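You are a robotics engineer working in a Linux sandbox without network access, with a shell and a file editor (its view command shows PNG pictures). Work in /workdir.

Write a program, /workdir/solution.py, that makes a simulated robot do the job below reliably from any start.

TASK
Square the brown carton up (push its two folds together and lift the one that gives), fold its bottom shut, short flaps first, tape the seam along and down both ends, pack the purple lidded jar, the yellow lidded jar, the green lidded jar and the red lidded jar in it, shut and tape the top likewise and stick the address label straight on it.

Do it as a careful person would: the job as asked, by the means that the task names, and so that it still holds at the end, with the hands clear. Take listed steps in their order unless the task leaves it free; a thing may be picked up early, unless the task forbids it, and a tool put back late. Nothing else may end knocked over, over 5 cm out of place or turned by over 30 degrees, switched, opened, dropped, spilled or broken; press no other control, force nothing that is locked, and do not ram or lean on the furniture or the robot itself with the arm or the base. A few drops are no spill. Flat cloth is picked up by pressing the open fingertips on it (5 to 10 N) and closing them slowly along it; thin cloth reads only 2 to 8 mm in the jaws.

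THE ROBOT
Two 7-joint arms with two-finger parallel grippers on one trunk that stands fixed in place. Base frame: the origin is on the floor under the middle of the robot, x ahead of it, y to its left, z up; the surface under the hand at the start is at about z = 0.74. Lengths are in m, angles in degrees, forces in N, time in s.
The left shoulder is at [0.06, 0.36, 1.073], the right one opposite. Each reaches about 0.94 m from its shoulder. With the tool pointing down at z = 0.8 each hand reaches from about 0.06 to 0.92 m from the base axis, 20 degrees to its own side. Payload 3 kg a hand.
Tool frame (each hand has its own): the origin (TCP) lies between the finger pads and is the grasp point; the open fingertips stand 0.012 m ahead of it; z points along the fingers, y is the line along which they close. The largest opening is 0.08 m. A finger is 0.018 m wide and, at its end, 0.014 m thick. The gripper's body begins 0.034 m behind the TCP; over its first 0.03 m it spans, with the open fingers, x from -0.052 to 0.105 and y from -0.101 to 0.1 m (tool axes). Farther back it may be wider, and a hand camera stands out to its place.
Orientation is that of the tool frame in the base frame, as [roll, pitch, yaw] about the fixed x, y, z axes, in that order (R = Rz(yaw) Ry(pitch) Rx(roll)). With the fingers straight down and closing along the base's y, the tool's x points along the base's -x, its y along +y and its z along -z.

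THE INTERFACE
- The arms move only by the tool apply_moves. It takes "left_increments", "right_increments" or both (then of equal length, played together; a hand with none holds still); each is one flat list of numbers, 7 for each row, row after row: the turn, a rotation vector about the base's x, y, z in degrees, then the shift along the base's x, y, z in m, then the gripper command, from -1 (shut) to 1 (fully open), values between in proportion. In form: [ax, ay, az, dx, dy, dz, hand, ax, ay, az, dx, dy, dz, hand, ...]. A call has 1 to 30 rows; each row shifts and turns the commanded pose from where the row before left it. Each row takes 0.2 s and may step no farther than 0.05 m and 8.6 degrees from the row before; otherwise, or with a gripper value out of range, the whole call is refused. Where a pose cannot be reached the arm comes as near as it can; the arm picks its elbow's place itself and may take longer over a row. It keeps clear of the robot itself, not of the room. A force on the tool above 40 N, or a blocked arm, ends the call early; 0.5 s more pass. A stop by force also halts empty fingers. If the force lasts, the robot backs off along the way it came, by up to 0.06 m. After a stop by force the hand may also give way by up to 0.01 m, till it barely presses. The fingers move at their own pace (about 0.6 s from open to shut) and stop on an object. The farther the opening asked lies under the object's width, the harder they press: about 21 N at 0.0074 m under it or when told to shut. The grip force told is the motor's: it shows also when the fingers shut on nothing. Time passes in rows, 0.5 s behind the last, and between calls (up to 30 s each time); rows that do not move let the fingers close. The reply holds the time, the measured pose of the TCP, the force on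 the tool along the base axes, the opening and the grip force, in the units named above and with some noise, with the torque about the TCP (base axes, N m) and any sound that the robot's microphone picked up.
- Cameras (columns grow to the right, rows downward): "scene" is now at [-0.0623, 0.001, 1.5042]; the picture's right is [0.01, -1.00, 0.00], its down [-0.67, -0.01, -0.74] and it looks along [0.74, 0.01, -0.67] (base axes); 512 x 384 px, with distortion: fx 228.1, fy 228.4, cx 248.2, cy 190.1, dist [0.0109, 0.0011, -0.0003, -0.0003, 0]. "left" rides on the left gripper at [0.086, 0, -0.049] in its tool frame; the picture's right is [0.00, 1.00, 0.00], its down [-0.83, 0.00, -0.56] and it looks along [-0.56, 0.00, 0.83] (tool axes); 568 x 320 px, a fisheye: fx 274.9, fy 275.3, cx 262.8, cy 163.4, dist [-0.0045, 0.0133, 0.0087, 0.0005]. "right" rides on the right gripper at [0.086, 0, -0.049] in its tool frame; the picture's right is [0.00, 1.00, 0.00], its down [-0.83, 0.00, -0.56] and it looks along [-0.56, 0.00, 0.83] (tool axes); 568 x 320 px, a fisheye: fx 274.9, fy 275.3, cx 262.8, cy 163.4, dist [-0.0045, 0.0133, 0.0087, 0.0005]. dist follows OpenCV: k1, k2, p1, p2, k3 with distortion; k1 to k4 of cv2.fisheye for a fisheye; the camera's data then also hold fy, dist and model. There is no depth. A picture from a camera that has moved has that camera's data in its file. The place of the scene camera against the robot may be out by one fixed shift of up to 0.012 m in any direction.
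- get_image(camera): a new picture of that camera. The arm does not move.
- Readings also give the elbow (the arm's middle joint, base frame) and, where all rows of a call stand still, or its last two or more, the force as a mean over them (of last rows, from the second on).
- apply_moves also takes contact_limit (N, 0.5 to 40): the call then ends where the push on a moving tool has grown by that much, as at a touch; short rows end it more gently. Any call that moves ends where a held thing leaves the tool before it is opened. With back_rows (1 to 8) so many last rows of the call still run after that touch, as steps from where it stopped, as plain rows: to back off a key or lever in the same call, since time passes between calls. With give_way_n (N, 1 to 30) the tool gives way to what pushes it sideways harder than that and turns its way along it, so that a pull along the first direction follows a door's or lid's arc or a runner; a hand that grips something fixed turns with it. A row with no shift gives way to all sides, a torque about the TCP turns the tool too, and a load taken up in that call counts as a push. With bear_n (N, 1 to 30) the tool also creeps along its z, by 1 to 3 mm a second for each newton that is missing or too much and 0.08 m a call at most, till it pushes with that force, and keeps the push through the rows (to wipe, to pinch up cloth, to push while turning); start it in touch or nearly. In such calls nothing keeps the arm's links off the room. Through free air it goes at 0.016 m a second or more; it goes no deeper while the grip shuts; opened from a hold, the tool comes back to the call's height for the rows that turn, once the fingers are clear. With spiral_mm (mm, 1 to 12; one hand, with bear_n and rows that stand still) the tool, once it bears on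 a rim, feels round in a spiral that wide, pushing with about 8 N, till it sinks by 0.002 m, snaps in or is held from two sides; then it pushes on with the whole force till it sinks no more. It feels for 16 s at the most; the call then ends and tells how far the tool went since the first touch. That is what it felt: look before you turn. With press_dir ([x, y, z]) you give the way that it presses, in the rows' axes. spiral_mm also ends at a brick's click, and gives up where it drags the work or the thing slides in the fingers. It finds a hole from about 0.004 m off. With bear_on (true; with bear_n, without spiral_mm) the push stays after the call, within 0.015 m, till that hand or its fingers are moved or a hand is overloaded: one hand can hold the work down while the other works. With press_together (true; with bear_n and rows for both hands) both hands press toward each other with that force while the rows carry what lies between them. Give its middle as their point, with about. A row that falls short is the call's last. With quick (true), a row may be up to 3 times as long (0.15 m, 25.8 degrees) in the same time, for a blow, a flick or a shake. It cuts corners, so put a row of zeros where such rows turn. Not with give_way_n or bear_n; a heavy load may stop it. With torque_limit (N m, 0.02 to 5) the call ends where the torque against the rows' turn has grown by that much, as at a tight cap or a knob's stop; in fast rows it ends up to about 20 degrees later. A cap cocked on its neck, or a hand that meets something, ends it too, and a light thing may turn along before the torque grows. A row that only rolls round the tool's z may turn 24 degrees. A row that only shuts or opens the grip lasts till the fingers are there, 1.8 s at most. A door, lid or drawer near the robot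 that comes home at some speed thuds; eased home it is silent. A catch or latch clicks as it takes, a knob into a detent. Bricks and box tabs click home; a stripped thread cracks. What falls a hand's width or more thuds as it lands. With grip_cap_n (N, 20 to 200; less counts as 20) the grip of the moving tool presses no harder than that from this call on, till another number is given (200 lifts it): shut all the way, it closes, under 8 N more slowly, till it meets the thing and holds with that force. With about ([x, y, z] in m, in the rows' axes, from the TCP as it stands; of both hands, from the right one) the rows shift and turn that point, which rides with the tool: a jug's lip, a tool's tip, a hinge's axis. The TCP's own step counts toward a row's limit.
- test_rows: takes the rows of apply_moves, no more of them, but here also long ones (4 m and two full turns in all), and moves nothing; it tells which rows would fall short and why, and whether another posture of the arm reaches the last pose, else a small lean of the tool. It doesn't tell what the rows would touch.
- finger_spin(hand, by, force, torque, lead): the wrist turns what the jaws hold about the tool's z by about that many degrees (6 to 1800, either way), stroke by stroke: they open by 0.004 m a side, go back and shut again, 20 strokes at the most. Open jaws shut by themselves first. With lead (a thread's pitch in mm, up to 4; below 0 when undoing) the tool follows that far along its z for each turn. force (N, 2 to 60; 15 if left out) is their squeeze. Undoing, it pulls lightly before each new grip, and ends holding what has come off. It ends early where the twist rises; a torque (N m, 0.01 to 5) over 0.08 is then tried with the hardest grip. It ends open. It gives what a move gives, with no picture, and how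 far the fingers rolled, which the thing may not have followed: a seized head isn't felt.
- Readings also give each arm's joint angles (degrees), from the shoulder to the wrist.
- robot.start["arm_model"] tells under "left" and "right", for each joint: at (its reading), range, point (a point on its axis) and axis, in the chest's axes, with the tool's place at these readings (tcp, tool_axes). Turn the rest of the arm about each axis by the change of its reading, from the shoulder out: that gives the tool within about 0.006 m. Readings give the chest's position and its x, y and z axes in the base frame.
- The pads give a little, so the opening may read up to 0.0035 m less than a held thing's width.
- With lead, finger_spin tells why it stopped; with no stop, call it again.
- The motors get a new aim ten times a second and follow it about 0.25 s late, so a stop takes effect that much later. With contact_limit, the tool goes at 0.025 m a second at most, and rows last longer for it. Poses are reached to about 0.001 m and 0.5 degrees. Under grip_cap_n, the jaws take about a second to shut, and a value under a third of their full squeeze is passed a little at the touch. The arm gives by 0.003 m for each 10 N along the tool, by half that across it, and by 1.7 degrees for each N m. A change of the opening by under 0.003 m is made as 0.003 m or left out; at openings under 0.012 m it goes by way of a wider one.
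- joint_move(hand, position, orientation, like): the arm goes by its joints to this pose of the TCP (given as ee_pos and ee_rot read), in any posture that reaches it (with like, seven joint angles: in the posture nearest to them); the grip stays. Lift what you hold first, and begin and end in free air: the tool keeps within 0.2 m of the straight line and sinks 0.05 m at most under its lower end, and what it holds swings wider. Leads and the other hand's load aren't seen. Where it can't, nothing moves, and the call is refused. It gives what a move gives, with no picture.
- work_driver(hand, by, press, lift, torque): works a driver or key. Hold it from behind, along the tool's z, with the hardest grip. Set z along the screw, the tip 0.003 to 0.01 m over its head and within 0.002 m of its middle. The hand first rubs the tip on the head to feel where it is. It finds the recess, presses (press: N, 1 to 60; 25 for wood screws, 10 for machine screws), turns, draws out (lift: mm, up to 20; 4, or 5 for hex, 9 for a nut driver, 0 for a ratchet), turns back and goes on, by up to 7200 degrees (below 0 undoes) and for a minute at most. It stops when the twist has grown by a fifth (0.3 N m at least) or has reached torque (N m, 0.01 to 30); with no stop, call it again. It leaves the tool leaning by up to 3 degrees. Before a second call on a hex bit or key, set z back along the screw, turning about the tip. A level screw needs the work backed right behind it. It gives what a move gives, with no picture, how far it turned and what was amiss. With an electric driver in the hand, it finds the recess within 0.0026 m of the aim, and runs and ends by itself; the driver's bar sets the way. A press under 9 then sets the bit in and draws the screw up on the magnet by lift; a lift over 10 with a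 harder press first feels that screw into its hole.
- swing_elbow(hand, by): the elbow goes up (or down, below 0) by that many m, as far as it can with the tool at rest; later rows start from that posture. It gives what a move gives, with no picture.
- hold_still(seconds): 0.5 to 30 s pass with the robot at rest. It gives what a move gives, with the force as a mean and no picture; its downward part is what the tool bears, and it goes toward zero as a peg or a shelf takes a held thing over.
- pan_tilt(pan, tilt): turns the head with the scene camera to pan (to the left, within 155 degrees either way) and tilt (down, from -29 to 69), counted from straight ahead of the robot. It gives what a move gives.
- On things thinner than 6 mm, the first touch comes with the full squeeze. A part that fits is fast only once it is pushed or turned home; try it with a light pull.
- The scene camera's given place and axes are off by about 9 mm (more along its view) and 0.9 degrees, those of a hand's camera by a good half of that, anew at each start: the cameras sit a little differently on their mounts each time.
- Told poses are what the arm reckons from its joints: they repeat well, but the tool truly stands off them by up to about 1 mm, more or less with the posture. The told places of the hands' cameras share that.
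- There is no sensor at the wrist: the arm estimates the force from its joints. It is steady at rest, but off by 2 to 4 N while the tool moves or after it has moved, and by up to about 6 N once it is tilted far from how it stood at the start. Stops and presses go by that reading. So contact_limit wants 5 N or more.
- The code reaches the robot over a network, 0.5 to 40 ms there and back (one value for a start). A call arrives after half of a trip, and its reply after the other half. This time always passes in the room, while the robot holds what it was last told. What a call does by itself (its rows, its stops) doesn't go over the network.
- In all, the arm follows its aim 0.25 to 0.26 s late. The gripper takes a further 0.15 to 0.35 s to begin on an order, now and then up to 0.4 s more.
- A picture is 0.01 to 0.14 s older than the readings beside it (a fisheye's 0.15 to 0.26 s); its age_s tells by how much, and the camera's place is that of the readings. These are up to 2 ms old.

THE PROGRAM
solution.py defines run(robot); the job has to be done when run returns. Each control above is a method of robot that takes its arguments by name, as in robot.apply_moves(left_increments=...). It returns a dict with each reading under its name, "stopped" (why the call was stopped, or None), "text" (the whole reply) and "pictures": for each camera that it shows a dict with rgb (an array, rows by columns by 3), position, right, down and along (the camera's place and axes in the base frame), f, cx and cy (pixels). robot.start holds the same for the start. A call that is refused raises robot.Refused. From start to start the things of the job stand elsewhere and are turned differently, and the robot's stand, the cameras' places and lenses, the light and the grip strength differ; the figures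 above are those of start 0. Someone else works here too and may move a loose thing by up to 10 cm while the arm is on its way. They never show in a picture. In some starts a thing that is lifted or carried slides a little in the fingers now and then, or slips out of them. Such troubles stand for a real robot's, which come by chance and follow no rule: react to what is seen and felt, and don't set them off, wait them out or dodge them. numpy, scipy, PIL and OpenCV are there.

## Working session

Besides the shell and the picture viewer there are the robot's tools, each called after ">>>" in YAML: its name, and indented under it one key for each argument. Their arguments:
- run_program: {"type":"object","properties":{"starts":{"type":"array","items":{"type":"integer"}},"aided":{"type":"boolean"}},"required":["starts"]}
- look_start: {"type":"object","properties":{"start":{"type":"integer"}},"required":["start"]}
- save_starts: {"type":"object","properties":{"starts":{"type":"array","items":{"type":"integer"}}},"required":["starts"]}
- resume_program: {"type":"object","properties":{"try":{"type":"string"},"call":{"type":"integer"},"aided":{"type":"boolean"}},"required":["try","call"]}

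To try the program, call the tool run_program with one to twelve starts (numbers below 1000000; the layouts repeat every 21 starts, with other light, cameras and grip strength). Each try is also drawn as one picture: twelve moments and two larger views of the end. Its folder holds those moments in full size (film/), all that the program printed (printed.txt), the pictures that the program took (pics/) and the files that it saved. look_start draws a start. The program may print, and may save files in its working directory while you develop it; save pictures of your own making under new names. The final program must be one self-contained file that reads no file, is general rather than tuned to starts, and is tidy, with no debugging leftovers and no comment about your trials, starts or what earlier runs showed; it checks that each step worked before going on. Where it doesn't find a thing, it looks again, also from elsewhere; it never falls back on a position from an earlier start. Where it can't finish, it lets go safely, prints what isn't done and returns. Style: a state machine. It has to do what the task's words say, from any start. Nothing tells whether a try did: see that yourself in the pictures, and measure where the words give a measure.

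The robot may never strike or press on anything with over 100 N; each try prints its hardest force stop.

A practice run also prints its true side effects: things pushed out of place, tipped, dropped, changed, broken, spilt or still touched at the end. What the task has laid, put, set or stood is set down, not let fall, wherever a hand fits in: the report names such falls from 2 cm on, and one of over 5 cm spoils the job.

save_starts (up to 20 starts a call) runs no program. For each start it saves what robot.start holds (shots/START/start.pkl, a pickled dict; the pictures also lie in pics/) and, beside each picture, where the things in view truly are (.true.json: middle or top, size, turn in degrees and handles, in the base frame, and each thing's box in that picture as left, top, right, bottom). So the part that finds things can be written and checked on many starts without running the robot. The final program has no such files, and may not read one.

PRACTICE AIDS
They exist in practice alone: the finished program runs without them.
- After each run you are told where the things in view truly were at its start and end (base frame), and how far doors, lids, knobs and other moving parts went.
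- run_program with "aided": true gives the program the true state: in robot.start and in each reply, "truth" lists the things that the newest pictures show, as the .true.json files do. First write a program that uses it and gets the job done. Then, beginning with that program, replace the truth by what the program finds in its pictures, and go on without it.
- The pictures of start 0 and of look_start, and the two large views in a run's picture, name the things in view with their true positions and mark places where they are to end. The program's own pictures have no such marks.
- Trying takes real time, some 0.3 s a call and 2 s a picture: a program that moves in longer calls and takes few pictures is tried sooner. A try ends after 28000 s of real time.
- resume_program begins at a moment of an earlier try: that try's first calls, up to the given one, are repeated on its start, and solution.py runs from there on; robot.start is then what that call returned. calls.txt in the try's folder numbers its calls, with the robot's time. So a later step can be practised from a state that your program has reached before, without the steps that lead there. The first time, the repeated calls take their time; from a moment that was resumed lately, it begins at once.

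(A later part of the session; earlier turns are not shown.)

```bash
cd /workdir; for s in 2 9 13 16; do echo "=== s$s"; grep -E "== drag|CASE|FORCED|PLAN|GUN \[|SETBACK|DRILL" runs/095_start$s/log.txt | sed 's/score.*//; s/ berth.*//' | cut -c1-110 ; done
```

```text
=== s2
   GUN [652,-464,769] ypr [11,0,0] 
   CASE True 0.76 -0.56 95
   GUN [652,-464,769] ypr [11,0,0] 
   GUN [652,-464,768] ypr [12,-1,0] 
   GUN [655,-489,768] ypr [-19,0,182] 
   GUN [760,-563,761] ypr [95,-3,180] 
   FORCED true cost 0.0 can_drag True
   PLAN cost 7.0 neck own 0.0 gap 46 yaw 95 rev 0 z[-0.03, 0.27, -0.96]
== drag_gun (after call 221)
   GUN [653,-566,761] ypr [95,-3,181] 
   PLAN cost 0.0 neck own 0.0 gap 46 yaw 95 rev 0 z[-0.04, 0.27, -0.96]
   GUN [652,-463,759] ypr [12,-4,180] 
   PLAN cost 1.3 tail own 1.3 gap 46 yaw 12 rev 0 z[0.14, 0.03, -0.99]
   GUN [652,-488,769] ypr [-19,0,0] 
   GUN [652,-488,768] ypr [-18,0,1] 
   PLAN cost 0.0 neck own 0.0 gap 46 yaw -18 rev 0 z[0.26, -0.08, -0.96]
   GUN [652,-466,769] ypr [11,0,0] 
   CASE False 0.75 -0.54 90
   GUN [652,-466,769] ypr [11,0,0] 
   GUN [652,-466,768] ypr [11,-1,0] 
   GUN [751,-539,769] ypr [90,0,0] 
   GUN [752,-539,768] ypr [90,0,0] 
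   FORCED true cost 0.0 can_drag True
   PLAN cost 7.0 neck own 0.0 gap 46 yaw 90 rev 0 z[0.0, 0.28, -0.96]
== drag_gun (after call 391)
   GUN [664,-539,769] ypr [90,0,0] 
   GUN [664,-539,769] ypr [90,0,0] 
   PLAN cost 0.0 neck own 0.0 gap 46 yaw 90 rev 0 z[-0.0, 0.28, -0.96]
   GUN [654,-467,769] ypr [11,0,0] 
   DRILL END all recovered
=== s9
   GUN [659,-459,769] ypr [10,0,0] 
   CASE True 0.76 -0.56 95
   GUN [659,-459,769] ypr [10,0,0] 
   GUN [660,-460,767] ypr [10,-1,1] 
   GUN [667,-482,760] ypr [-18,-4,181] 
   GUN [751,-569,761] ypr [94,-4,182] 
   FORCED true cost 0.0 can_drag True
   PLAN cost 7.0 neck own 0.0 gap 46 yaw 94 rev 0 z[-0.05, 0.27, -0.96]
== drag_gun (after call 221)
   GUN [643,-576,760] ypr [92,-3,181] 
   PLAN cost 0.0 neck own 0.0 gap 46 yaw 92 rev 0 z[-0.03, 0.27, -0.96]
SETBACK bring_gun stopped in row 15 (right hand): the held thing left the tool; the commanded pose is now the 
   GUN [591,-417,759] ypr [5,-4,180] 
   PLAN cost 0.0 neck own 0.0 gap 46 yaw 5 rev 0 z[0.27, 0.02, -0.96]
   GUN [658,-461,758] ypr [10,-4,180] 
   PLAN cost 1.4 tail own 1.4 gap 46 yaw 10 rev 0 z[-0.0, 0.01, -1.0]
SETBACK flip_gun stopped in row 6 (right hand): the held thing left the tool; the commanded pose is now the me
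   GUN [559,-467,756] ypr [19,-5,180] 
   PLAN cost 0.0 neck own 0.0 gap 46 yaw 19 rev 0 z[0.26, 0.09, -0.96]
   GUN [652,-453,757] ypr [9,-4,180] 
   PLAN cost 1.7 tail own 1.7 gap 46 yaw 9 rev 0 z[-0.0, 0.0, -1.0]
SETBACK seize_gun the fingers have not taken the stray gun
   GUN [645,-436,759] ypr [7,-4,181] 
   PLAN cost 3.1 tail own 1.6 gap 46 yaw 7 rev 0 z[-0.0, 0.02, -1.0]
   GUN [658,-481,769] ypr [-19,0,0] 
   GUN [658,-481,767] ypr [-19,0,1] 
   PLAN cost 0.0 neck own 0.0 gap 46 yaw -19 rev 0 z[0.26, -0.08, -0.96]
   GUN [659,-462,769] ypr [9,0,0] 
   CASE False 0.75 -0.54 90
   GUN [659,-462,769] ypr [9,0,0] 
   GUN [660,-462,767] ypr [10,-1,1] 
   GUN [762,-542,775] ypr [97,-14,-34] 
   FORCED true cost 0.0 can_drag False
   PLAN cost 7.0 neck own 0.0 gap 46 yaw 97 rev 0 z[0.5, 0.34, -0.8]
   GUN [664,-460,769] ypr [9,0,0] 
   DRILL END all recovered
=== s13
   GUN [659,-459,769] ypr [10,0,0] 
   CASE True 0.765 -0.34 -85
   GUN [660,-459,769] ypr [10,0,0] 
   GUN [661,-459,767] ypr [10,-1,1] 
   GUN [664,-482,759] ypr [-19,-4,180] 
   GUN [775,-342,761] ypr [-86,-3,179] 
   FORCED true cost 9.1 can_drag True
   PLAN cost 9.1 neck own 0.4 gap 46 yaw -86 rev 0 z[-0.02, -0.0, -1.0]
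== drag_gun (after call 221)
   GUN [660,-338,761] ypr [-86,-3,179] 
   PLAN cost 0.0 neck own 0.0 gap 46 yaw -86 rev 0 z[0.01, -0.28, -0.96]
   GUN [657,-452,758] ypr [9,-4,178] 
   PLAN cost 2.0 tail own 2.0 gap 46 yaw 9 rev 0 z[0.01, -0.03, -1.0]
SETBACK seize_gun the fingers have not taken the stray gun
   GUN [651,-443,758] ypr [10,-4,181] 
   PLAN cost 3.1 tail own 1.6 gap 46 yaw 10 rev 0 z[-0.0, 0.01, -1.0]
   GUN [659,-484,769] ypr [-20,0,0] 
   GUN [660,-485,768] ypr [-19,0,0] 
   PLAN cost 0.0 neck own 0.0 gap 46 yaw -19 rev 0 z[0.26, -0.09, -0.96]
   GUN [659,-461,769] ypr [10,0,0] 
   CASE False 0.76 -0.35 -85
   GUN [659,-461,769] ypr [9,0,0] 
   GUN [660,-462,767] ypr [10,-1,1] 
   GUN [751,-354,769] ypr [-83,0,0] 
   GUN [752,-354,768] ypr [-83,0,0] 
   FORCED true cost 2.9 can_drag True
   PLAN cost 7.0 neck own 2.9 gap 61 yaw -73 rev 0 z[0.33, 0.1, -0.94]
== drag_gun (after call 427)
   GUN [635,-355,769] ypr [-83,0,0] 
   GUN [635,-355,769] ypr [-83,0,1] 
   PLAN cost 0.0 neck own 0.0 gap 46 yaw -83 rev 0 z[0.05, -0.27, -0.96]
   GUN [660,-461,769] ypr [10,0,0] 
   DRILL END all recovered
=== s16
   GUN [672,-499,769] ypr [7,0,0] 
   CASE True 0.74 -0.42 -40
   GUN [672,-499,769] ypr [7,0,0] 
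   GUN [675,-500,766] ypr [8,-1,0] 
   GUN [679,-509,756] ypr [-20,-4,179] 
SETBACK hold_shut the fingers have not taken the stray gun
   GUN [681,-492,755] ypr [-19,-5,179] 
   PLAN cost 0.0 neck own 0.0 gap 46 yaw -19 rev 0 z[0.26, -0.1, -0.96]
SETBACK seize_gun the fingers have not taken the stray gun
   GUN [680,-486,758] ypr [-16,-4,180] 
   PLAN cost 0.2 waist own 0.2 gap 46 yaw -16 rev 0 z[0.27, -0.07, -0.96]
   GUN [667,-492,755] ypr [7,-4,179] 
   PLAN cost 2.9 tail own 2.9 gap 46 yaw 7 rev 0 z[0.0, -0.01, -1.0]
SETBACK seize_gun the fingers have not taken the stray gun
   GUN [658,-469,757] ypr [3,-4,180] 
   PLAN cost 3.2 tail own 1.7 gap 46 yaw 3 rev 0 z[-0.0, 0.0, -1.0]
   GUN [670,-519,769] ypr [-18,0,0] 
   GUN [671,-520,767] ypr [-18,0,0] 
   PLAN cost 0.0 neck own 0.0 gap 46 yaw -18 rev 0 z[0.26, -0.08, -0.96]
   GUN [671,-502,769] ypr [7,0,0] 
   CASE False 0.72 -0.44 -10
   GUN [671,-502,769] ypr [7,0,0] 
   GUN [673,-503,766] ypr [8,0,0] 
   GUN [718,-441,769] ypr [-10,0,0] 
   GUN [720,-441,766] ypr [-10,0,0] 
   FORCED true cost 0.2 can_drag True
   PLAN cost 7.0 waist own 0.2 gap 46 yaw -10 rev 0 z[0.27, -0.04, -0.96]
== drag_gun (after call 434)
   GUN [604,-440,769] ypr [-10,0,0] 
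   GUN [605,-439,766] ypr [-10,0,1] 
   PLAN cost 0.0 neck own 0.0 gap 46 yaw -10 rev 0 z[0.27, -0.03, -0.96]
   GUN [671,-500,769] ypr [7,0,0] 
   DRILL END all recovered
```

```bash
cd /workdir; grep -n -B9 "SETBACK.*not taken" runs/095_start16/log.txt | cut -c1-260; grep -n -B9 "SETBACK.*not taken" runs/095_start13/log.txt | cut -c1-260; grep -n -B14 "SETBACK flip" runs/095_start9/log.txt | cut -c1-260
```

```text
152-177 t358 find:1107 |L [769,120,1081] F[-0.7,0.0,0.2] g80.1 |R [470,-400,1080] F[0.5,0.7,-1.0] g80.1
153-181 t362 find:1107 |L [699,249,1100] F[0.9,0.9,1.0] g80.1 |R [720,-261,1099] F[-0.5,0.1,-1.0] g80.1
154-185 t367 find:1107 |L [500,320,1081] F[3.4,0.4,0.1] g80.1 |R [800,-301,1101] F[0.0,0.2,0.5] g80.1
155-   GUN [679,-509,756] ypr [-20,-4,179] score [[0.53]] 
156-   LABEL [832,-295] yaw 8.7 score [[0.8]] ERR [-0.4,1.0,-0.3]
157-189 t388 grab:2217 |R [645,-503,1050] F[-0.3,0.4,-0.4] g80.1
158-190 t389 grab:2218 |R [645,-502,1050] F[1.2,1.4,-0.9] g45.9
159-191 t401 grab:2219 |R [704,-518,794] F[-1.8,-0.2,2.8] g46.2 STOP stopped in row 9 (right hand): the force on the tool changed by as much as was asked; the commanded pose now lies on the row's line, as far along as the tool got
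160-192 t402 grasp:1074 |R [703,-519,795] F[-1.4,-0.6,2.4] g0.0
161:SETBACK hold_shut the fingers have not taken the stray gun
--
177-216 t434 find:1107 |L [700,249,1100] F[0.8,0.6,0.4] g80.1 |R [721,-261,1100] F[2.4,0.9,0.3] g79.5
178-220 t439 find:1107 |L [500,320,1080] F[0.8,-0.5,-0.1] g80.1 |R [801,-301,1100] F[-1.4,-0.3,0.4] g79.5
179-   GUN [681,-492,755] ypr [-19,-5,179] score [[0.57]] ERR [2.8,-4.8,-4.1,1.1]
180-   LABEL [832,-295] yaw 8.8 score [[0.8]] ERR [-0.4,0.8,-0.2]
181-   PLAN cost 0.0 neck own 0.0 gap 46 yaw -19 rev 0 z[0.26, -0.1, -0.96] berth [652, -33]
182-224 t460 seize_gun:1634 |R [648,-487,1050] F[1.8,0.6,-0.7] g79.5
183-225 t461 seize_gun:1635 |R [649,-487,1051] F[0.1,0.0,-0.3] g45.6
184-226 t473 seize_gun:1636 |R [707,-500,794] F[0.1,1.2,0.8] g45.6 STOP stopped in row 9 (right hand): the force on the tool changed by as much as was asked; the commanded pose now lies on the row's line, as far along as the tool got
185-227 t475 grasp:1074 |R [706,-502,795] F[-0.1,0.5,4.7] g0.0
186:SETBACK seize_gun the fingers have not taken the stray gun
--
227-284 t580 find:1107 |L [700,249,1100] F[1.2,2.1,1.0] g80.1 |R [720,-261,1101] F[0.2,1.8,-0.1] g80.1
228-288 t585 find:1107 |L [500,319,1081] F[0.5,0.3,-0.3] g80.1 |R [800,-300,1101] F[0.2,0.9,-1.6] g80.1
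229-   GUN [667,-492,755] ypr [7,-4,179] score [[0.6]] ERR [5.0,-5.2,-4.7,0.6]
230-   LABEL [832,-295] yaw 8.7 score [[0.79]] ERR [-0.4,1.0,-0.3]
231-   PLAN cost 2.9 tail own 2.9 gap 46 yaw 7 rev 0 z[0.0, -0.01, -1.0] berth [652, -33]
232-292 t604 seize_gun:1634 |R [579,-486,1050] F[0.5,0.7,-1.5] g80.1
233-293 t605 seize_gun:1635 |R [579,-486,1050] F[-0.2,0.4,-1.0] g45.9
234-294 t617 seize_gun:1636 |R [626,-498,789] F[-0.4,0.8,0.7] g45.9 STOP stopped in row 9 (right hand): the force on the tool changed by as much as was asked; the commanded pose now lies on the row's line, as far along as the tool got
235-295 t619 grasp:1074 |R [625,-497,789] F[0.2,0.4,0.4] g0.0
236:SETBACK seize_gun the fingers have not taken the stray gun
224-277 t562 find:1107 |L [700,248,1100] F[0.1,0.1,-0.9] g80.0 |R [721,-261,1100] F[0.2,0.6,2.6] g80.0
225-281 t568 find:1107 |L [499,320,1081] F[0.0,0.1,0.2] g80.0 |R [800,-301,1100] F[-0.2,-1.3,2.4] g80.0
226-   GUN [657,-452,758] ypr [9,-4,178] score [[0.55]] ERR [4.3,-4.6,-2.7,1.0]
227-   LABEL [834,-292] yaw -0.0 score [[0.8]] ERR [0.3,-0.8,-0.0]
228-   PLAN cost 2.0 tail own 2.0 gap 46 yaw 9 rev 0 z[0.01, -0.03, -1.0] berth [655, -31]
229-285 t583 seize_gun:1634 |R [570,-450,1050] F[0.0,-2.5,1.4] g80.0
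230-286 t584 seize_gun:1635 |R [570,-450,1050] F[0.1,-2.7,1.0] g46.0
231-287 t596 seize_gun:1636 |R [615,-459,789] F[0.1,0.1,3.4] g46.0 STOP stopped in row 9 (right hand): the force on the tool changed by as much as was asked; the commanded pose now lies on the row's line, as far along as the tool got
232-288 t597 grasp:1074 |R [614,-458,789] F[0.5,-1.4,0.3] g0.0
233:SETBACK seize_gun the fingers have not taken the stray gun
250-306 t616 find:1107 |L [620,60,1120] F[0.8,-1.5,0.1] g79.9 |R [660,-450,1080] F[-0.3,-0.5,-0.4] g79.9
251-310 t620 find:1107 |L [770,120,1080] F[-0.5,-1.4,-1.3] g79.9 |R [470,-400,1080] F[0.2,0.1,-1.4] g79.9
252-314 t624 find:1107 |L [700,249,1101] F[0.8,-3.4,0.2] g79.9 |R [720,-260,1100] F[-0.5,-0.3,0.5] g79.9
253-318 t628 find:1107 |L [499,320,1081] F[2.5,-1.5,1.1] g79.9 |R [800,-301,1101] F[-0.3,-1.2,-0.5] g79.9
254-   GUN [658,-461,758] ypr [10,-4,180] score [[0.6]] ERR [1.9,-1.2,-2.3,0.2]
255-   LABEL [819,-290] yaw -8.8 score [[0.79]] ERR [0.9,-1.0,0.2]
256-   PLAN cost 1.4 tail own 1.4 gap 46 yaw 10 rev 0 z[-0.0, 0.01, -1.0] berth [654, -37]
257-322 t645 seize_gun:1634 |R [572,-461,1050] F[0.0,-1.1,-0.3] g79.9
258-323 t647 seize_gun:1635 |R [572,-461,1050] F[-0.2,-0.6,-1.1] g45.9
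259-324 t659 seize_gun:1636 |R [616,-469,755] F[0.0,-0.3,0.5] g45.9
260-325 t661 grasp:1074 |R [616,-469,755] F[-0.4,0.7,1.0] g22.1
261-326 t662 grasp:1078 |R [616,-468,784] F[0.4,0.7,-2.7] g22.1
262-== flip_gun (after call 326)
263-327 t664 flip_gun:1680 |R [504,-468,893] F[0.0,-0.9,-0.2] g0.0 STOP stopped in row 6 (right hand): the held thing left the tool; the commanded pose is now the measured one
264:SETBACK flip_gun stopped in row 6 (right hand): the held thing left the tool; the commanded pose is now the measured one
```

```bash
cd /workdir; cat src/b_see.py
```

```text
# ---------------------------------------------------------------- pictures


HUES = {"purple": (295, 25), "yellow": (54, 10), "green": (125, 30), "red": (4, 10)}     # middle and spread


class View:
    """A hand camera's picture; `mount` is the shift and the turn by which the camera sits off its told place."""

    def __init__(self, picture, mount):
        self.rgb = np.ascontiguousarray(picture["rgb"])
        self.lens = np.array([[picture["f"], 0, picture["cx"]], [0, picture["fy"], picture["cy"]], [0, 0, 1]])
        self.bend = vec(*picture["dist"])
        axes = np.column_stack([picture[axis] for axis in ("right", "down", "along")])
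        self.told = vec(*picture["position"]), Rotation.from_matrix(axes).as_matrix()
        self.remount(mount)

    def remount(self, mount):
        position, axes = self.told
        self.eye = position + axes @ mount[:3]
        self.axes = axes @ Rotation.from_rotvec(mount[3:]).as_matrix()

    def px(self, points):
        seen = (points - self.eye) @ self.axes
        aside = np.hypot(seen[..., 0], seen[..., 1]) + 1e-9
        angle = np.arctan2(aside, seen[..., 2])
        scale = angle * np.polyval([*self.bend[::-1], 1], np.minimum(angle, 1.4) ** 2) / aside
        return seen[..., :2] * scale[..., None] * np.diag(self.lens)[:2] + self.lens[:2, 2]

    def on(self, pixels, z):
        """Where the rays through these pixels meet the level z."""
        plain = cv2.fisheye.undistortPoints(np.reshape(pixels, (-1, 1, 2)).astype(float), self.lens, self.bend)
        rays = np.column_stack([plain[:, 0], np.ones(len(plain))]) @ self.axes.T
        return self.eye + rays * (z - self.eye[2]) / rays[:, 2:]

    def sample(self, image, points, outside=0.0):
        return pick(image, self.px(points), outside)

    def shows(self, points):
        pixels = self.px(points)
        return ((pixels > 4) & (pixels < vec(*self.rgb.shape[1::-1]) - 5)).all(axis=-1)

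    def ridges(self):
        """The picture's edges, thinned, as their clearness times the cosine and sine of twice their normal's angle."""
        lab = blurred(cv2.cvtColor(self.rgb.astype(np.float32) / 255, cv2.COLOR_RGB2Lab), 0.8)
        across, down = (cv2.Scharr(lab, -1, *order) / 32 for order in ((1, 0), (0, 1)))
        double = blurred(np.dstack([(across ** 2 - down ** 2).sum(axis=2), 2 * (across * down).sum(axis=2)]), 0.7)
        power, angle = cv2.cartToPolar(double[..., 0], double[..., 1])
        normal = np.dstack([np.cos(angle / 2), np.sin(angle / 2)])
        pixels = np.dstack(np.meshgrid(*map(np.arange, power.shape[::-1])))
        crest = (power >= pick(power, pixels + normal)) & (power > pick(power, pixels - normal))
        return double * (crest / (power + max(1.5, 4 * np.median(power))))[..., None]

    @functools.lru_cache(32)
    def edges(self, width):
        spread = blurred(self.ridges, width) * (width * math.sqrt(2 * math.pi))
        return spread / np.maximum(1, np.linalg.norm(spread, axis=2, keepdims=True))

    @functools.lru_cache(32)
    def tint(self, colour):
        """How much each pixel is of this colour, from 0 to 1."""
        smooth = blurred(self.rgb.astype(np.float32) / 255, 1.0)
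        hue, saturation, brightness = cv2.split(cv2.cvtColor(smooth, cv2.COLOR_RGB2HSV))
        if colour == "white":
            return np.clip(3 - saturation / 0.1, 0, 1) * (brightness > 0.5)
        middle, spread = HUES[colour]
        return np.exp(-0.5 * (((hue - middle + 180) % 360 - 180) / spread) ** 2) * np.clip(saturation / 0.12 - 1, 0, 1)

    def project(self, dashes):
        """The middles of short pieces of edge in the picture, and their normals."""
        ends = self.px(dashes)
        along = ends[..., 1, :] - ends[..., 0, :]
        along /= np.linalg.norm(along, axis=-1, keepdims=True) + 1e-9
        return ends.mean(axis=-2), along[..., ::-1] * (-1, 1)

    def support(self, pixels, normals, width):
        """How clearly the picture has edges with these normals at these pixels, from -1 to 1."""
        found, x, y = pick(self.edges(width), pixels), normals[..., 0], normals[..., 1]
        return found[..., 0] * (x * x - y * y) + found[..., 1] * 2 * x * y


def pick(image, pixels, outside=0.0):
    table = np.reshape(pixels, (-1, pixels.shape[-2], 2)).astype(np.float32)
    values = cv2.remap(image, table, None, cv2.INTER_LINEAR, borderValue=(outside,) * 4)
    return values.reshape(pixels.shape[:-1] + image.shape[2:])


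def blurred(image, width):
    return cv2.GaussianBlur(image, (0, 0), width)


def grid(corner, far_corner, pitch, z):
    x, y = (np.arange(a, b, pitch) for a, b in zip(corner, far_corner))
    return np.stack(np.broadcast_arrays(x[:, None], y[None, :], z), axis=-1)


def grain_matches(views, spots, reach):
    """Pairs of pixels that show the same spot of the table's grain, with how sharply each pair is fixed."""
    half, plans, matches = 14, [], []
    for view in views:
        grey = np.log(view.rgb.astype(np.float32).sum(axis=2) + 10)
        plan = view.sample(grey, spots, np.nan)
        plan[np.linalg.norm(spots - view.eye, axis=2) > 0.55] = np.nan
        plans.append(blurred(plan, 0.8) - cv2.blur(np.nan_to_num(plan), (11, 11)))
    wide, pitch = half + reach, spots[1, 0, 0] - spots[0, 0, 0]
    for a, b in itertools.combinations(range(len(views)), 2):
        for i, j in itertools.product(*(range(wide, size - wide, half) for size in spots.shape[:2])):
            patch = plans[a][i - half:i + half, j - half:j + half]
            around = plans[b][i - wide:i + wide, j - wide:j + wide]
            if np.isnan(patch).any() or np.isnan(around).any():
                continue
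            likeness = cv2.matchTemplate(around, patch, cv2.TM_CCOEFF_NORMED)
            m, n = np.unravel_index(likeness[1:-1, 1:-1].argmax(), (2 * reach - 1,) * 2)
            peak = likeness[m:m + 3, n:n + 3].astype(float)
            slope = vec(peak[2, 1] - peak[0, 1], peak[1, 2] - peak[1, 0]) / 2
            mixed = (peak[2, 0] + peak[0, 2] - peak[0, 0] - peak[2, 2]) / 4
            curve = np.array([[2 * peak[1, 1] - peak[0, 1] - peak[2, 1], mixed],
                              [mixed, 2 * peak[1, 1] - peak[1, 0] - peak[1, 2]]])
            sharpness, ways = np.linalg.eigh(curve)
            if peak[1, 1] < 0.6 or peak[1, 1] < peak.max() or sharpness[0] <= 0:
                continue
            shift = vec(m, n) + 1 - reach + np.linalg.solve(curve + 0.005 * np.eye(2), slope)
            weight = (ways * np.sqrt(np.maximum(sharpness - 0.02, 0))).T
            matches.append((a, b, views[a].px(spots[i, j]), views[b].px(spots[i, j] + pitch * vec(*shift, 0)), weight))
    return [np.array(column) for column in zip(*matches)]


def find_mount(views, spots):
    """The camera's mount that makes its pictures of the table agree, and the misfits that remain."""
    mount = np.zeros(6)
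    for reach, tolerances in ((12, (0.002, 0.0008, 0.0003)), (4, (0.0002,))):
        matches = grain_matches(views, spots, reach)
        if not matches:
            raise Setback("the table's grain does not show")
        first, second, here, there, weights = matches

        def misfit(trial):
            apart = np.zeros((len(weights), 3))
            for k, view in enumerate(views):
                view.remount(trial)
                for which, pixels, sign in ((first == k, here, 1), (second == k, there, -1)):
                    if which.any():
                        apart[which] += sign * view.on(pixels[which], TABLE)
            return np.einsum("nij,nj->ni", weights, apart[:, :2]).ravel()

        for tolerance in tolerances:
            mount = least_squares(misfit, mount, loss="cauchy", f_scale=tolerance, x_scale=[1, 1, 1, 3, 3, 3]).x
        errors = np.abs(misfit(mount)).reshape(-1, 2).max(axis=1)
    return mount, errors


# ---------------------------------------------------------------- shapes


def dashed(corners, pitch=0.01):
    """Short pieces of edge along a line through the corners."""
    pieces = []
    for a, b in zip(corners, corners[1:]):
        count = max(1, round(float(np.linalg.norm(b - a)) / pitch + 0.01))
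        shares = (np.arange(count)[:, None] + vec(0.4, 0.6)) / count
        pieces.append(a + shares[..., None] * (b - a))
    return np.concatenate(pieces)


def ring(middle, radius, count):
    angles = (np.arange(count)[:, None] + vec(0.4, 0.6)) * 2 * math.pi / count
    return middle + radius * np.stack([np.cos(angles), np.sin(angles), 0 * angles], axis=-1)


def oblong(half_x, half_y, z, pitch=0.01):
    return dashed([vec(i * half_x, j * half_y, z) for i, j in ((1, 1), (-1, 1), (-1, -1), (1, -1), (1, 1))], pitch)


class Shape:
    """A thing's edges; they depend on its x, y and yaw and on further values, each known to within its `leeway`."""
    leeway = (0.02, 0.02, 10)

    def __init__(self, outline=None, colour=None, spots=None):
        self.outline, self.colour, self.spots = outline, colour, spots

    def dashes(self, values):
        return self.outline @ rot(Z, values[2]).T + level(values, 0)

    def unhidden(self, values, view):
        return np.ones(len(self.outline), bool)

    def visible(self, values, view):
        return view.shows(self.dashes(values)[:, 0]) & self.unhidden(values, view)

    def coloured(self, values, views, shifts=np.zeros((1, 3))):
        """How well the thing's colour shows where it should, from 0 to 1."""
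        if self.colour is None:
            return np.ones(len(shifts))
        spots = self.spots @ rot(Z, values[2]).T + level(values, 0) + shifts[:, None]
        return np.max([view.sample(view.tint(self.colour), spots).mean(axis=1) for view in views], axis=0)

    def score(self, values, views):
        dashes = self.dashes(values)
        found = np.concatenate([view.support(*view.project(dashes), 1.2)[self.visible(values, view)] for view in views])
        least = 0.8 * max(self.unhidden(values, view).sum() for view in views)
        return found.sum() / max(len(found), least) * min(1.0, 1.5 * self.coloured(values, views)[0])

    def search(self, values, views, reach, swing, pitch=0.004, turn=2.0, width=4.0):
        """The best of a lattice of places and headings around `values`."""
        steps = np.arange(-round(reach / pitch), round(reach / pitch) + 1) * pitch
        shifts = vec(*[(x, y, 0) for x in steps for y in steps])
        masks = [np.flatnonzero(self.unhidden(values, view)) for view in views]
        thin = 1 + sum(map(len, masks)) // 250
        best, best_values = -np.inf, None
        for more in np.arange(-round(swing / turn), round(swing / turn) + 1) * turn:
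            trial = np.array(values, float)
            trial[2] += more
            dashes = self.dashes(trial)
            total = sum(view.support(*view.project(dashes[mask[::thin]] + shifts[:, None, None]), width).sum(axis=1)
                        for view, mask in zip(views, masks)) * self.coloured(trial, views, shifts)
            if total.max() > best:
                trial[:2] += shifts[total.argmax(), :2]
                best, best_values = total.max(), trial
        return best_values

    def sweep(self, values, views, index, choices, trust=1.0):
        """The best of these choices for one value, judged by the edges that it moves; `trust` favours small changes."""
        step = np.eye(len(values))[index]
        moved = np.abs(self.dashes(values + step) - self.dashes(values)).max(axis=(1, 2)) > 5e-4

        def merit(trial):
            dashes = self.dashes(trial)[moved]
            found = np.concatenate([view.support(*view.project(dashes), 2.5)[self.visible(trial, view)[moved]]
                                    for view in views])
            weight = trust if abs(trial[index] - values[index]) < 15 else 1.0
            return max(0.1, (found - 0.15).sum()) * weight * self.coloured(trial, views)[0] ** 2

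        return max((values + step * (choice - values[index]) for choice in choices), key=merit)

    def settle(self, values, views, windows=(4, 3, 2.2, 1.6, 1.2, 1.0, 1.0)):
        """Draws the shape onto the nearest edges in the pictures."""
        start, leeway = np.array(values, float), vec(*self.leeway)
        values, offsets = start.copy(), np.arange(-10, 10.1, 0.5)
        for window in windows:
            masks = [self.visible(values, view) for view in views]
            nudged = np.array([self.dashes(values + 0.01 * step) for step in [0 * leeway, *np.diag(leeway)]])
            slopes, profiles = [], []
            for view, mask in zip(views, masks):
                if mask.any():
                    pixels, normals = view.project(nudged[:, mask])
                    slopes.append(((pixels[1:] - pixels[0]) * normals[0]).sum(axis=2).T / 0.01)
                    across = pixels[0, :, None] + offsets[:, None] * normals[0, :, None]
                    profiles.append(np.maximum(0, view.support(across, normals[0, :, None], 0.8)) ** 2)
            if not slopes:
                break
            slopes, profiles, change = np.concatenate(slopes), np.concatenate(profiles), 0 * leeway
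            for _ in range(4):
                near = profiles * np.exp(-0.5 * ((offsets - (slopes @ change)[:, None]) / window) ** 2)
                mass = near.sum(axis=1) + 1e-9
                weighed = slopes.T * mass / (mass + 1)
                change = np.linalg.solve(weighed @ slopes + 30 * np.eye(len(leeway)),
                                         weighed @ (near @ offsets / mass) + 30 * (start - values) / leeway)
            values += change * leeway
        return values


class Cardboard(Shape):
    """The carton's twelve plates."""
    LENGTH, WIDTH = 0.19, 0.14

    def tube(self, corner, upper, lower):
        """Middles, axes and half sizes of the plates; x runs along the long walls and z along the tube."""
        side, plates = heading(corner), []
        walls = ((side * self.WIDTH / 2, Y), (-side * self.WIDTH / 2, -Y),
                 (-X * self.LENGTH / 2, heading(corner + 90)), (X * self.LENGTH / 2, heading(corner - 90)))
        for k, (middle, outward) in enumerate(walls):
            middle, along = middle + outward * CARD / 2, vec(-outward[1], outward[0], 0)
            length, inset = (self.LENGTH, 0.0) if k < 2 else (self.WIDTH, CARD)
            plates.append((middle, (along, Z, outward), (length / 2, WALL / 2, CARD / 2)))
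            for end, angle in ((Z, upper[k]), (-Z, lower)):
                way, normal = cosd(angle) * end - sind(angle) * outward, cosd(angle) * outward + sind(angle) * end
                plates.append((middle + (WALL / 2 - inset) * end + FLAP / 2 * way, (along, way, normal),
                               (length / 2 - CARD, FLAP / 2, CARD / 2)))
        return [np.array(part) for part in zip(*plates)]

    def locate(self, start, views, least):
        """Looks near `start` first, and farther off unless the carton is plainly there."""
        found = []
        for lattice in ((0.024, 8), (0.15, 39, 0.006, 3.0, 6.0)):
            values = self.unfold(self.settle(self.search(start, views, *lattice), views), views)
            found.append((self.score(values, views), values))
            note("card", values, found[-1][0])
            if found[-1][0] > least and np.linalg.norm((values - start)[:2]) < 0.02 and abs(values[2] - start[2]) < 7:
                break
        score, values = max(found, key=lambda pair: pair[0])
        return values if score > least else None

    def dashes(self, values):
        middles, axes, halves = self.plates(values)
        if self.outline is None:
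            self.outline = [np.concatenate([oblong(x, y, z, 0.014), oblong(x, y, -z, 0.014)]) for x, y, z in halves]
        return np.concatenate([own @ turn + middle for own, turn, middle in zip(self.outline, axes, middles)])

    def unhidden(self, values, view):
        points = self.dashes(values).mean(axis=1)
        middles, axes, halves = self.plates(values)
        eye = np.einsum("pij,pj->pi", axes, view.eye - middles)[:, None]
        rays = np.einsum("pij,nj->pni", axes, points - view.eye) + 1e-12
        faces = (np.array([halves, -halves])[:, :, None] * vec(0.99, 0.99, 0.9) - eye) / rays
        enters, leaves = faces.min(axis=0).max(axis=2), faces.max(axis=0).min(axis=2)
        return ~((enters < leaves) & (enters < 0.998)).any(axis=0)


class FlatShape(Cardboard):
    """Values: x, y, yaw and the angle by which the carton has opened."""
    leeway = (0.02, 0.02, 10, 10)

    def unfold(self, values, views):
        return self.settle(self.sweep(values, views, 3, range(1, 120, 2)), views)

    def plates(self, values):
        middles, axes, halves = self.tube(values[3], (0, 0, 0, 0), 0)
        turn = np.array([-Y, Z, -X]) @ rot(Z, values[2]).T
        return (middles + heading(values[3]) * self.WIDTH / 2) @ turn + level(values, TABLE + CARD), axes @ turn, halves


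class StandingShape(Cardboard):
    """Values: x, y, yaw, skew and the angles of the upper flaps."""
    leeway = (0.02, 0.02, 10, 5, 30, 30, 30, 30)

    def __init__(self, upright):
        super().__init__()
        self.upright = upright

    def unfold(self, values, views):
        """The long flaps' angles, and the short ones' unless the long ones hold them down."""
        for index in range(4, 8):
            if index >= 6 and min(values[4:6]) > FOLDED:
                values[index] = 88
            else:
                values = self.sweep(values, views, index, range(-100, 71, 2), 1.6)
        return self.settle(values, views)

    def plates(self, values):
        middles, axes, halves = self.tube(90 + values[3], values[4:], 90 if self.upright else 0)
        turn = rot(Z, values[2]).T
        height = TABLE + WALL / 2 + (CARD / 2 if self.upright else FLAP)
        return middles @ turn + level(values, height), axes @ turn, halves


class TapedShape(StandingShape):
    """The flaps are shut, and the tape hides the seam."""
    leeway = (0.02, 0.02, 10, 5, 0.01, 0.01, 0.01, 0.01)

    def unfold(self, values, views):
        return values

    def unhidden(self, values, view):
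        aside = (self.dashes(values).mean(axis=1) - level(values, 0)) @ heading(values[2] + 90)
        return super().unhidden(values, view) & (np.abs(aside) > 0.01)


def lid_shape(colour, top):
    return Shape(ring(top * Z, LID_RADIUS, 24), colour, ring(top * Z, 0.6 * LID_RADIUS, 8)[:, 0])


class FallenJarShape(Shape):
    """The jar on its side; its yaw is the heading of its foot."""

    def __init__(self, colour):
        axis, turn = (TABLE + LID_RADIUS) * Z, rot(Y, 90)
        rims = [ring(end * Z, radius, 24) @ turn.T
                for end, radius in ((-0.032, 0.025), (-0.021, 0.026), (0.031, 0.021))]
        sides = [dashed([vec(-0.032, y, 0), vec(0.026, y, 0)], 0.006) for y in (-0.026, 0.026)]
        band = ring(-0.027 * Z, LID_RADIUS, 16)[:, 0] @ turn.T
        super().__init__(np.concatenate([*(rim[rim[:, 0, 2] > 0.004] for rim in rims), *sides]) + axis,
                         colour, band[band[:, 2] > 0.012] + axis)

    def fit(self, views, guess, reach):
        """The score and the values of the best fit; the glass may lie to either side of the lid."""
        rough = self.search(level(guess, 0), views, reach, 180, 0.007, 20.0, 6.0)
        fits = [self.settle(self.search(start, views, 0.012, 20, 0.003, 4.0, 2.5), views)
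                for start in (rough, rough - 0.054 * heading(rough[2]) + 180 * Z)]
        return max(((self.score(values, views), values) for values in fits), key=lambda pair: pair[0])


def label_shape(z):
    return Shape(oblong(LABEL_LENGTH / 2, LABEL_WIDTH / 2, z), "white", oblong(0.048, 0.03, z, 0.03)[:, 0])


def clearest(marks):
    """The mean of the three best marks that the views give; the thing may be hidden in the others."""
    return np.sort(marks, axis=0)[-3:].mean(axis=0)


class GunShape(Shape):
    """Values: the x, y and yaw of the handle's middle, its height, and the gun's pitch and roll."""

    def __init__(self, fallen):
        rims = [ring(level(middle, z), radius, count) for z in (0.025, -0.026) for middle, radius, count in
                ((GUN_ROLL, ROLL_RADIUS, 32), (GUN_ROLL, 0.037, 24), (GUN_ROLLER, 0.0115, 10))]
        handle = [oblong(*HANDLE[:2] / 2 - 0.001, z, 0.007) for z in (0.015, -0.015)]
        super().__init__(np.concatenate([*rims, *handle, dashed(GUN_PLATE)]), "red", np.linspace(-X, X, 6) * 0.05)
        self.leeway = (0.02, 0.02, 10, 0.02, 10, 20) if fallen else (0.02, 0.02, 10, 1e-5, 0.01, 0.01)
        self.rests = [(0, 0)]
        if fallen:      # it lies on one of four sides, or leans on something in any way
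            self.rests = [*itertools.product(range(-24, 25, 8), range(0, 360, 90)),
                          *itertools.product(range(32, 65, 8), range(0, 360, 45))]

    @staticmethod
    def gun(values):
        return Gun(level(values, values[3]), values[2], *values[4:])

    def dashes(self, values):
        gun = self.gun(values)
        return self.outline @ gun.turn.T + gun.handle

    def coloured(self, values, views, shifts=np.zeros((1, 3))):
        gun = self.gun(values)
        spots = self.spots @ gun.turn.T + gun.handle + shifts[:, None]
        return clearest([view.sample(view.tint("red"), spots) for view in views]).mean(axis=1)

    def score(self, values, views):
        return clearest([Shape.score(self, values, [view]) for view in views])

    def unhidden(self, values, view):
        gun, inward = self.gun(values), np.cross(np.diff(GUN_PLATE, axis=0), Z)
        to_eye = np.outer(np.arange(0.004, 0.12, 0.003), unit(view.eye - gun.handle) @ gun.turn)
        sight = self.outline.mean(axis=1)[:, None] + to_eye
        in_handle = (np.abs(sight) < HANDLE / 2 - 0.0015).all(axis=2)
        in_roll = np.linalg.norm((sight - GUN_ROLL)[..., :2], axis=2) < ROLL_RADIUS - 0.001
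        in_roll &= np.abs(sight[..., 2]) < 0.025
        in_plate = (sight @ inward.T > (GUN_PLATE[1:] * inward).sum(axis=1)).all(axis=2)
        in_plate &= np.abs(sight[..., 2] + 0.028) < 0.0016
        return ~(in_roll | in_handle | in_plate).any(axis=1)

    def trials(self, views):
        """Every way for the gun to rest on the table that has red where its handle is, and its support by edges."""
        for pitch, roll in self.rests:
            z = TABLE + 0.001 - self.dashes(vec(0, 0, 0, 0, pitch, roll))[..., 2].min()
            spots = grid((0.42, -0.72), (1.1, 0.2), 0.008, z)
            places = spots[clearest([view.sample(view.tint("red"), spots) for view in views]) > 0.6] * (1, 1, 0)
            for yaw in range(0, 360, 8) if len(places) else ():
                values = vec(0, 0, yaw, z, pitch, roll)
                colour = self.coloured(values, views, places)
                reddest = np.argsort(-colour)[:12]
                if colour.max() > 0.7:
                    dashes = self.dashes(values) + places[reddest, None, None]
                    values[:2] = places[reddest[0], :2]
                    merit = colour[reddest] * clearest([
                        view.support(*view.project(dashes[:, self.unhidden(values, view)][:, ::2]), 4.0).sum(axis=1)
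                        for view in views])
                    values[:2] = places[reddest[merit.argmax()], :2]
                    yield merit.max(), values

    def locate(self, starts, views, least):
        settled = [self.settle(self.settle(values, views, (6, 5, 4, 3)), views) for values in starts]
        score, values = max(((self.score(values, views), values) for values in settled),
                            key=lambda pair: pair[0], default=(0, None))
        note("gun", values, score)
        return self.gun(values) if score > least else None


class Eyes:
    """Finds the things in the hand cameras' pictures; each finder returns None where it sees none."""

    def __init__(self, arms):
        self.arms = arms
        self.mount = {h: np.zeros(6) for h in HANDS}
        self.latest = []

    def glance(self, hand):
        return View(self.arms.call("get_image", camera=hand)["pictures"][hand], self.mount[hand])

    def shoot(self, *hands):
        """Pictures from hands that have come to rest."""
        self.arms.wait(0.5)
        self.latest = [self.glance(hand) for hand in hands]
        return self.latest

    def calibrate(self, hand, views):
        """Learns from views of the table how the camera truly sits."""
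        middle = np.mean([view.eye[1] for view in views])
        self.mount[hand], errors = find_mount(views, grid((0.55, middle - 0.3), (0.95, middle + 0.3), 0.0015, TABLE))
        return np.sum(errors < 0.0003) > 200

    @staticmethod
    def table_edge(views):
        spots = grid((0.45, -0.5), (0.7, 0.5), 0.001, TABLE)[:, ::10]
        steps = 0
        for view in views:
            lab = view.sample(cv2.cvtColor(view.rgb.astype(np.float32) / 255, cv2.COLOR_RGB2Lab), spots, np.nan)
            steps += np.nansum(np.minimum(np.linalg.norm(lab[4:] - lab[:-4], axis=2), 20), axis=1)
        return float(spots[2 + np.argmax(steps), 0, 0])

    @staticmethod
    def flat(views, guess):
        shape, start = FlatShape(), vec(*guess.middle[:2], guess.yaw, guess.angle)
        values = shape.locate(start, views, 0.3)
        return None if values is None else Flat(values, values[2], values[3])

    @staticmethod
    def carton(views, guess):
        shape = (TapedShape if guess.shut else StandingShape)(guess.upright)
        start = vec(*guess.lid[:2], guess.yaw, guess.skew, *(guess.flaps[flap] for flap in FLAPS))
        values = shape.locate(start, views, 0.3)
        if values is None:
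            return None
        return Carton(values, values[2], guess.upright, values[3], dict(zip(FLAPS, values[4:])), guess.shut)

    @staticmethod
    def taped(views, carton, strip, facing):
        """The share of a line on the carton that lies under tape, which is redder than the card beside it."""
        lines, leads = np.linspace(*strip, 16) + vec(-0.05, -0.008, 0.008, 0.05)[:, None, None] * carton.v, []
        for view in views:
            if (view.eye - strip[0]) @ facing > 0.03:
                warmth = np.log((view.rgb[..., 0] + 5.0) / (view.rgb[..., 2] + 5.0)).astype(np.float32)
                rows = view.sample(blurred(warmth, 1.5), lines)
                leads.append(rows[1:3].min(axis=0) - rows[[0, 3]].mean(axis=0))
        note("tape", 0, np.max(leads, axis=0))
        return np.mean(np.max(leads, axis=0) > 0.2)

    @staticmethod
    def jar(views, colour, guess, reach, floors=(BOARD_TOP, TABLE)):
        """The middle of a standing jar's lid."""
        found = []
        for top in np.add(floors, JAR_HEIGHT):
            shape = lid_shape(colour, top)
            values = shape.settle(shape.search(level(guess, 0), views, reach, 0), views)
            found.append((shape.score(values, views), top, values))
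        score, top, values = max(found, key=lambda item: item[:2])
        note("jar", values, [f[0] for f in found], shape.coloured(values, views))
        if score < 0.35 or score < 0.6 and score < FallenJarShape(colour).fit(views, values, 0.06)[0]:
            return None
        return level(values, top)

    @staticmethod
    def fallen_jar(views, colour, guess, reach):
        """The middle of a jar that lies on its side, and the heading of its foot."""
        score, values = FallenJarShape(colour).fit(views, guess, reach)
        note("fallen", values, score)
        return (level(values, TABLE + LID_RADIUS), values[2]) if score > 0.35 else None

    def in_carton(self, views, colour, carton):
        """Whether the jar stands in the carton; one camera at least can see it there."""
        lids = (self.jar([view], colour, carton.lid, 0.08, (TABLE + 2 * CARD,)) for view in views)
        return any(lid is not None and carton.contains(lid) for lid in lids)

    @staticmethod
    def gun(views, fallen=False):
        """One view shows a gun that lies on its plate; it takes several to tell how else it may have fallen."""
        shape = GunShape(fallen)
        likeliest = sorted(shape.trials(views), key=lambda trial: -trial[0])[:8]
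        return shape.locate([values for _, values in likeliest], views, 0.3 if fallen else 0.45)

    @staticmethod
    def gun_again(views, gun):
        return GunShape(False).locate([vec(*gun.handle[:2], gun.yaw, gun.handle[2], 0, 0)], views, 0.35)

    @staticmethod
    def handle_seated(view):
        """A gun that sits right in the fingers has its handle close before the lens."""
        covered = (view.rgb.max(axis=2) < 50) | (view.tint("red") > 0.5)
        note("seat", 0, [covered.mean(), np.mean(view.rgb.max(axis=2) < 50)])
        return covered.mean() > 0.35

    @staticmethod
    def label(views, guess, reach, yaw, swing):
        """The middle and the heading of a label that lies level with `guess`."""
        shape = label_shape(guess[2])
        values = shape.settle(shape.search(vec(*guess[:2], yaw), views, reach, swing, turn=4.0), views)
        note("label", values, shape.score(values, views), shape.coloured(values, views))
        return (level(values, guess[2]), values[2]) if shape.score(values, views) > 0.45 else None


def note(*a):
    pass
```

```bash
cd /workdir; ls runs/095_start13/pics | sed -n '1,400p' | awk -F_ '$1>=275 && $1<=292' | tr '\n' ' '; grep -n "ERR" src/dev.py | head; sed -n '/def gun(/,/return/p' src/dev.py; sed -n '/def gun_err/,/^$/p' src/dev.py
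```

```text
277_left.json 277_left.png 278_right.json 278_right.png 281_left.json 281_left.png 282_right.json 282_right.png 285_left.json 285_left.png 286_right.json 286_right.png 194:            log(f'   {method.upper()} {text} score {scores}'.replace(', ', ','), f'ERR {err}'.replace(', ', ',') if err else '')
```

```bash
cd /workdir; sed -n 140,200p src/dev.py; cat tools/views.py | head -40; ls runs/095_start13 | head -30
```

```text
NOTES = []


def note(*a):
    if a[0] == 'plan':
        g, b = a[2:]
        return log(f'   PLAN cost {a[1]:.1f}', *((g.part, f'own {g.cost:.1f} gap {g.gap * 1000:.0f} yaw {g.yaw:.0f} rev {g.reverse} z{r1(g.tool[:, 2], 2)} berth {r1(b.lid[:2] * 1000, None)}') if g else ()))
    NOTES.append(a)


def true_carton(T, guess):
    walls = ['brown carton', 'brown carton back wall', 'brown carton left wall', 'brown carton right wall']
    f, k, l, r = (vec(*T[n]['centre']) for n in walls)
    mid = (f + k + l + r) / 4
    u = unit(level(r - l, 0)); u *= np.sign(u @ guess.u)
    return mid, math.degrees(math.atan2(u[1], u[0]))


class LogEyes(Eyes):
    """logs what is found, and how far from the truth where there is one"""

    def report(s, method, args, out):
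        P = s.arms.robot
        scores = [np.round(np.ravel(n[2]), 2).tolist() if n[0] != 'tape' else round(float(np.min(n[2])), 2) for n in NOTES]
        NOTES.clear()
        T = {k: v for k, v in P.things.items() if k in P.fresh}
        text, err = str(out), ''
        try:
            if out is not None and method == 'flat':
                text = f'{r1(out.middle[:2] * 1000, None)} yaw {out.yaw:.1f} angle {out.angle:.0f}'
                t = T['brown carton']; err = r1([*(out.middle - t['centre'])[:2] * 1000, out.yaw - t['yaw'] - 90])
            if out is not None and method == 'carton':
                text = f'{r1(out.lid[:2] * 1000, None)} yaw {out.yaw:.1f} skew {out.skew:.1f} {r1(out.flaps.values(), None)}'
                mid, yaw = true_carton(T, out); err = r1([*(out.lid - mid)[:2] * 1000, out.yaw - yaw])
            if out is not None and method == 'jar':
                text = f'{args[1]} {r1(out * 1000, None)}'
                err = r1((out - T[args[1] + ' lidded jar']['centre'] - 0.032 * Z) * 1000)
            if out is not None and method == 'fallen_jar':
                text = f'{args[1]} {r1(out[0] * 1000, None)} yaw {out[1]:.0f}'
                t = T[args[1] + ' lidded jar']
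                err = r1([*(out[0] - t['centre']) * 1000, (out[1] - t['yaw'] + 45) % 90 - 45])
            if out is not None and method in ('gun', 'gun_again'):
                text = f'{r1(out.handle * 1000, None)} ypr {r1([out.yaw, out.pitch, out.roll], None)}'
                t = T['red tape gun']
                err = r1([*(out.at(vec(0.0915, 0.017, 0)) - t['centre']) * 1000, (out.yaw - t['yaw'] + 45) % 90 - 45])
            if out is not None and method == 'label':
                text = f'{r1(out[0][:2] * 1000, None)} yaw {out[1]:.1f}'
                t = T['red tape gun' if method == 'gun' else 'address label']
                err = r1([*(out[0] - t['centre'])[:2] * 1000, (out[1] - t['yaw'] + 45) % 90 - 45])
        except KeyError:
            pass
        if not (method == 'jar' and len(args) > 4 and out is None):
            log(f'   {method.upper()} {text} score {scores}'.replace(', ', ','), f'ERR {err}'.replace(', ', ',') if err else '')
        if KEEP and method not in ('taped', 'handle_seated'):
            pickle.dump(dict(method=method, args=[plain(x) for x in args[1:]], first=P.n - len(s.latest) + 1, last=P.n, out=plain(out),
                             state=P.job.state, things=T, mount=s.mount), open(f'case_{P.n:04d}_{len(T) and method or method}.pkl', 'wb'))
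        return out

    def shoot(s, *hands):
#!/usr/bin/env python3
"""views.py run cols scale n1 n2 ... : montage of kept views (call numbers), hand views turned so that up is up"""
import sys,glob,pickle,cv2,numpy as np
r_,_,st_=sys.argv[1].partition('s'); d=glob.glob(f'/workdir/runs/{int(r_):03d}_'+(f'start{st_}' if st_ else '*'))[0]; cols=int(sys.argv[2]); sc=float(sys.argv[3]); ims=[]
for n in sys.argv[4:]:
    n,*crop=n.split(':')
    r=pickle.load(open(f'{d}/view_{int(n):04d}.pkl','rb')); im=cv2.imdecode(np.frombuffer(r['pic']['rgb'],np.uint8),1)[...,::-1].copy()
    if r['pic']['down'][2]>0: im=im[::-1,::-1].copy()
    if crop:
        x,y,w,h=map(int,crop[0].split(',')); im=im[y:y+h,x:x+w]
    im=cv2.resize(im,None,fx=sc,fy=sc,interpolation=cv2.INTER_CUBIC if sc>1 else cv2.INTER_AREA)
    cv2.putText(im,f"{n} {r['cam']}",(3,12),0,0.45,(0,255,255),1); ims.append(im)
H=max(i.shape[0] for i in ims);W=max(i.shape[1] for i in ims)
ims=[cv2.copyMakeBorder(i,0,H-i.shape[0],0,W-i.shape[1],0) for i in ims]
while len(ims)%cols: ims.append(ims[0]*0)
cv2.imwrite('/workdir/tmp/a.png',np.vstack([np.hstack(ims[i:i+cols]) for i in range(0,len(ims),cols)]))
calls.txt
film
film.png
log.txt
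pics
printed.txt
snap_0000_survey.pkl
snap_0020_size_up.pkl
snap_0024_draw_near.pkl
snap_0027_size_up.pkl
snap_0031_square_up.pkl
snap_0049_size_up.pkl
snap_0053_pinch_flap.pkl
snap_0058_crease.pkl
snap_0065_upend.pkl
snap_0069_stand_carton.pkl
snap_0073_take_stock.pkl
snap_0077_splay_long.pkl
snap_0086_take_stock.pkl
snap_0090_fold_short.pkl
snap_0098_take_stock.pkl
snap_0102_fold_long.pkl
snap_0127_take_stock.pkl
snap_0131_hold_shut.pkl
snap_0202_seize_gun.pkl
snap_0221_drag_gun.pkl
snap_0231_seize_gun.pkl
snap_0256_bring_gun.pkl
snap_0265_seize_gun.pkl
snap_0291_recover.pkl
```

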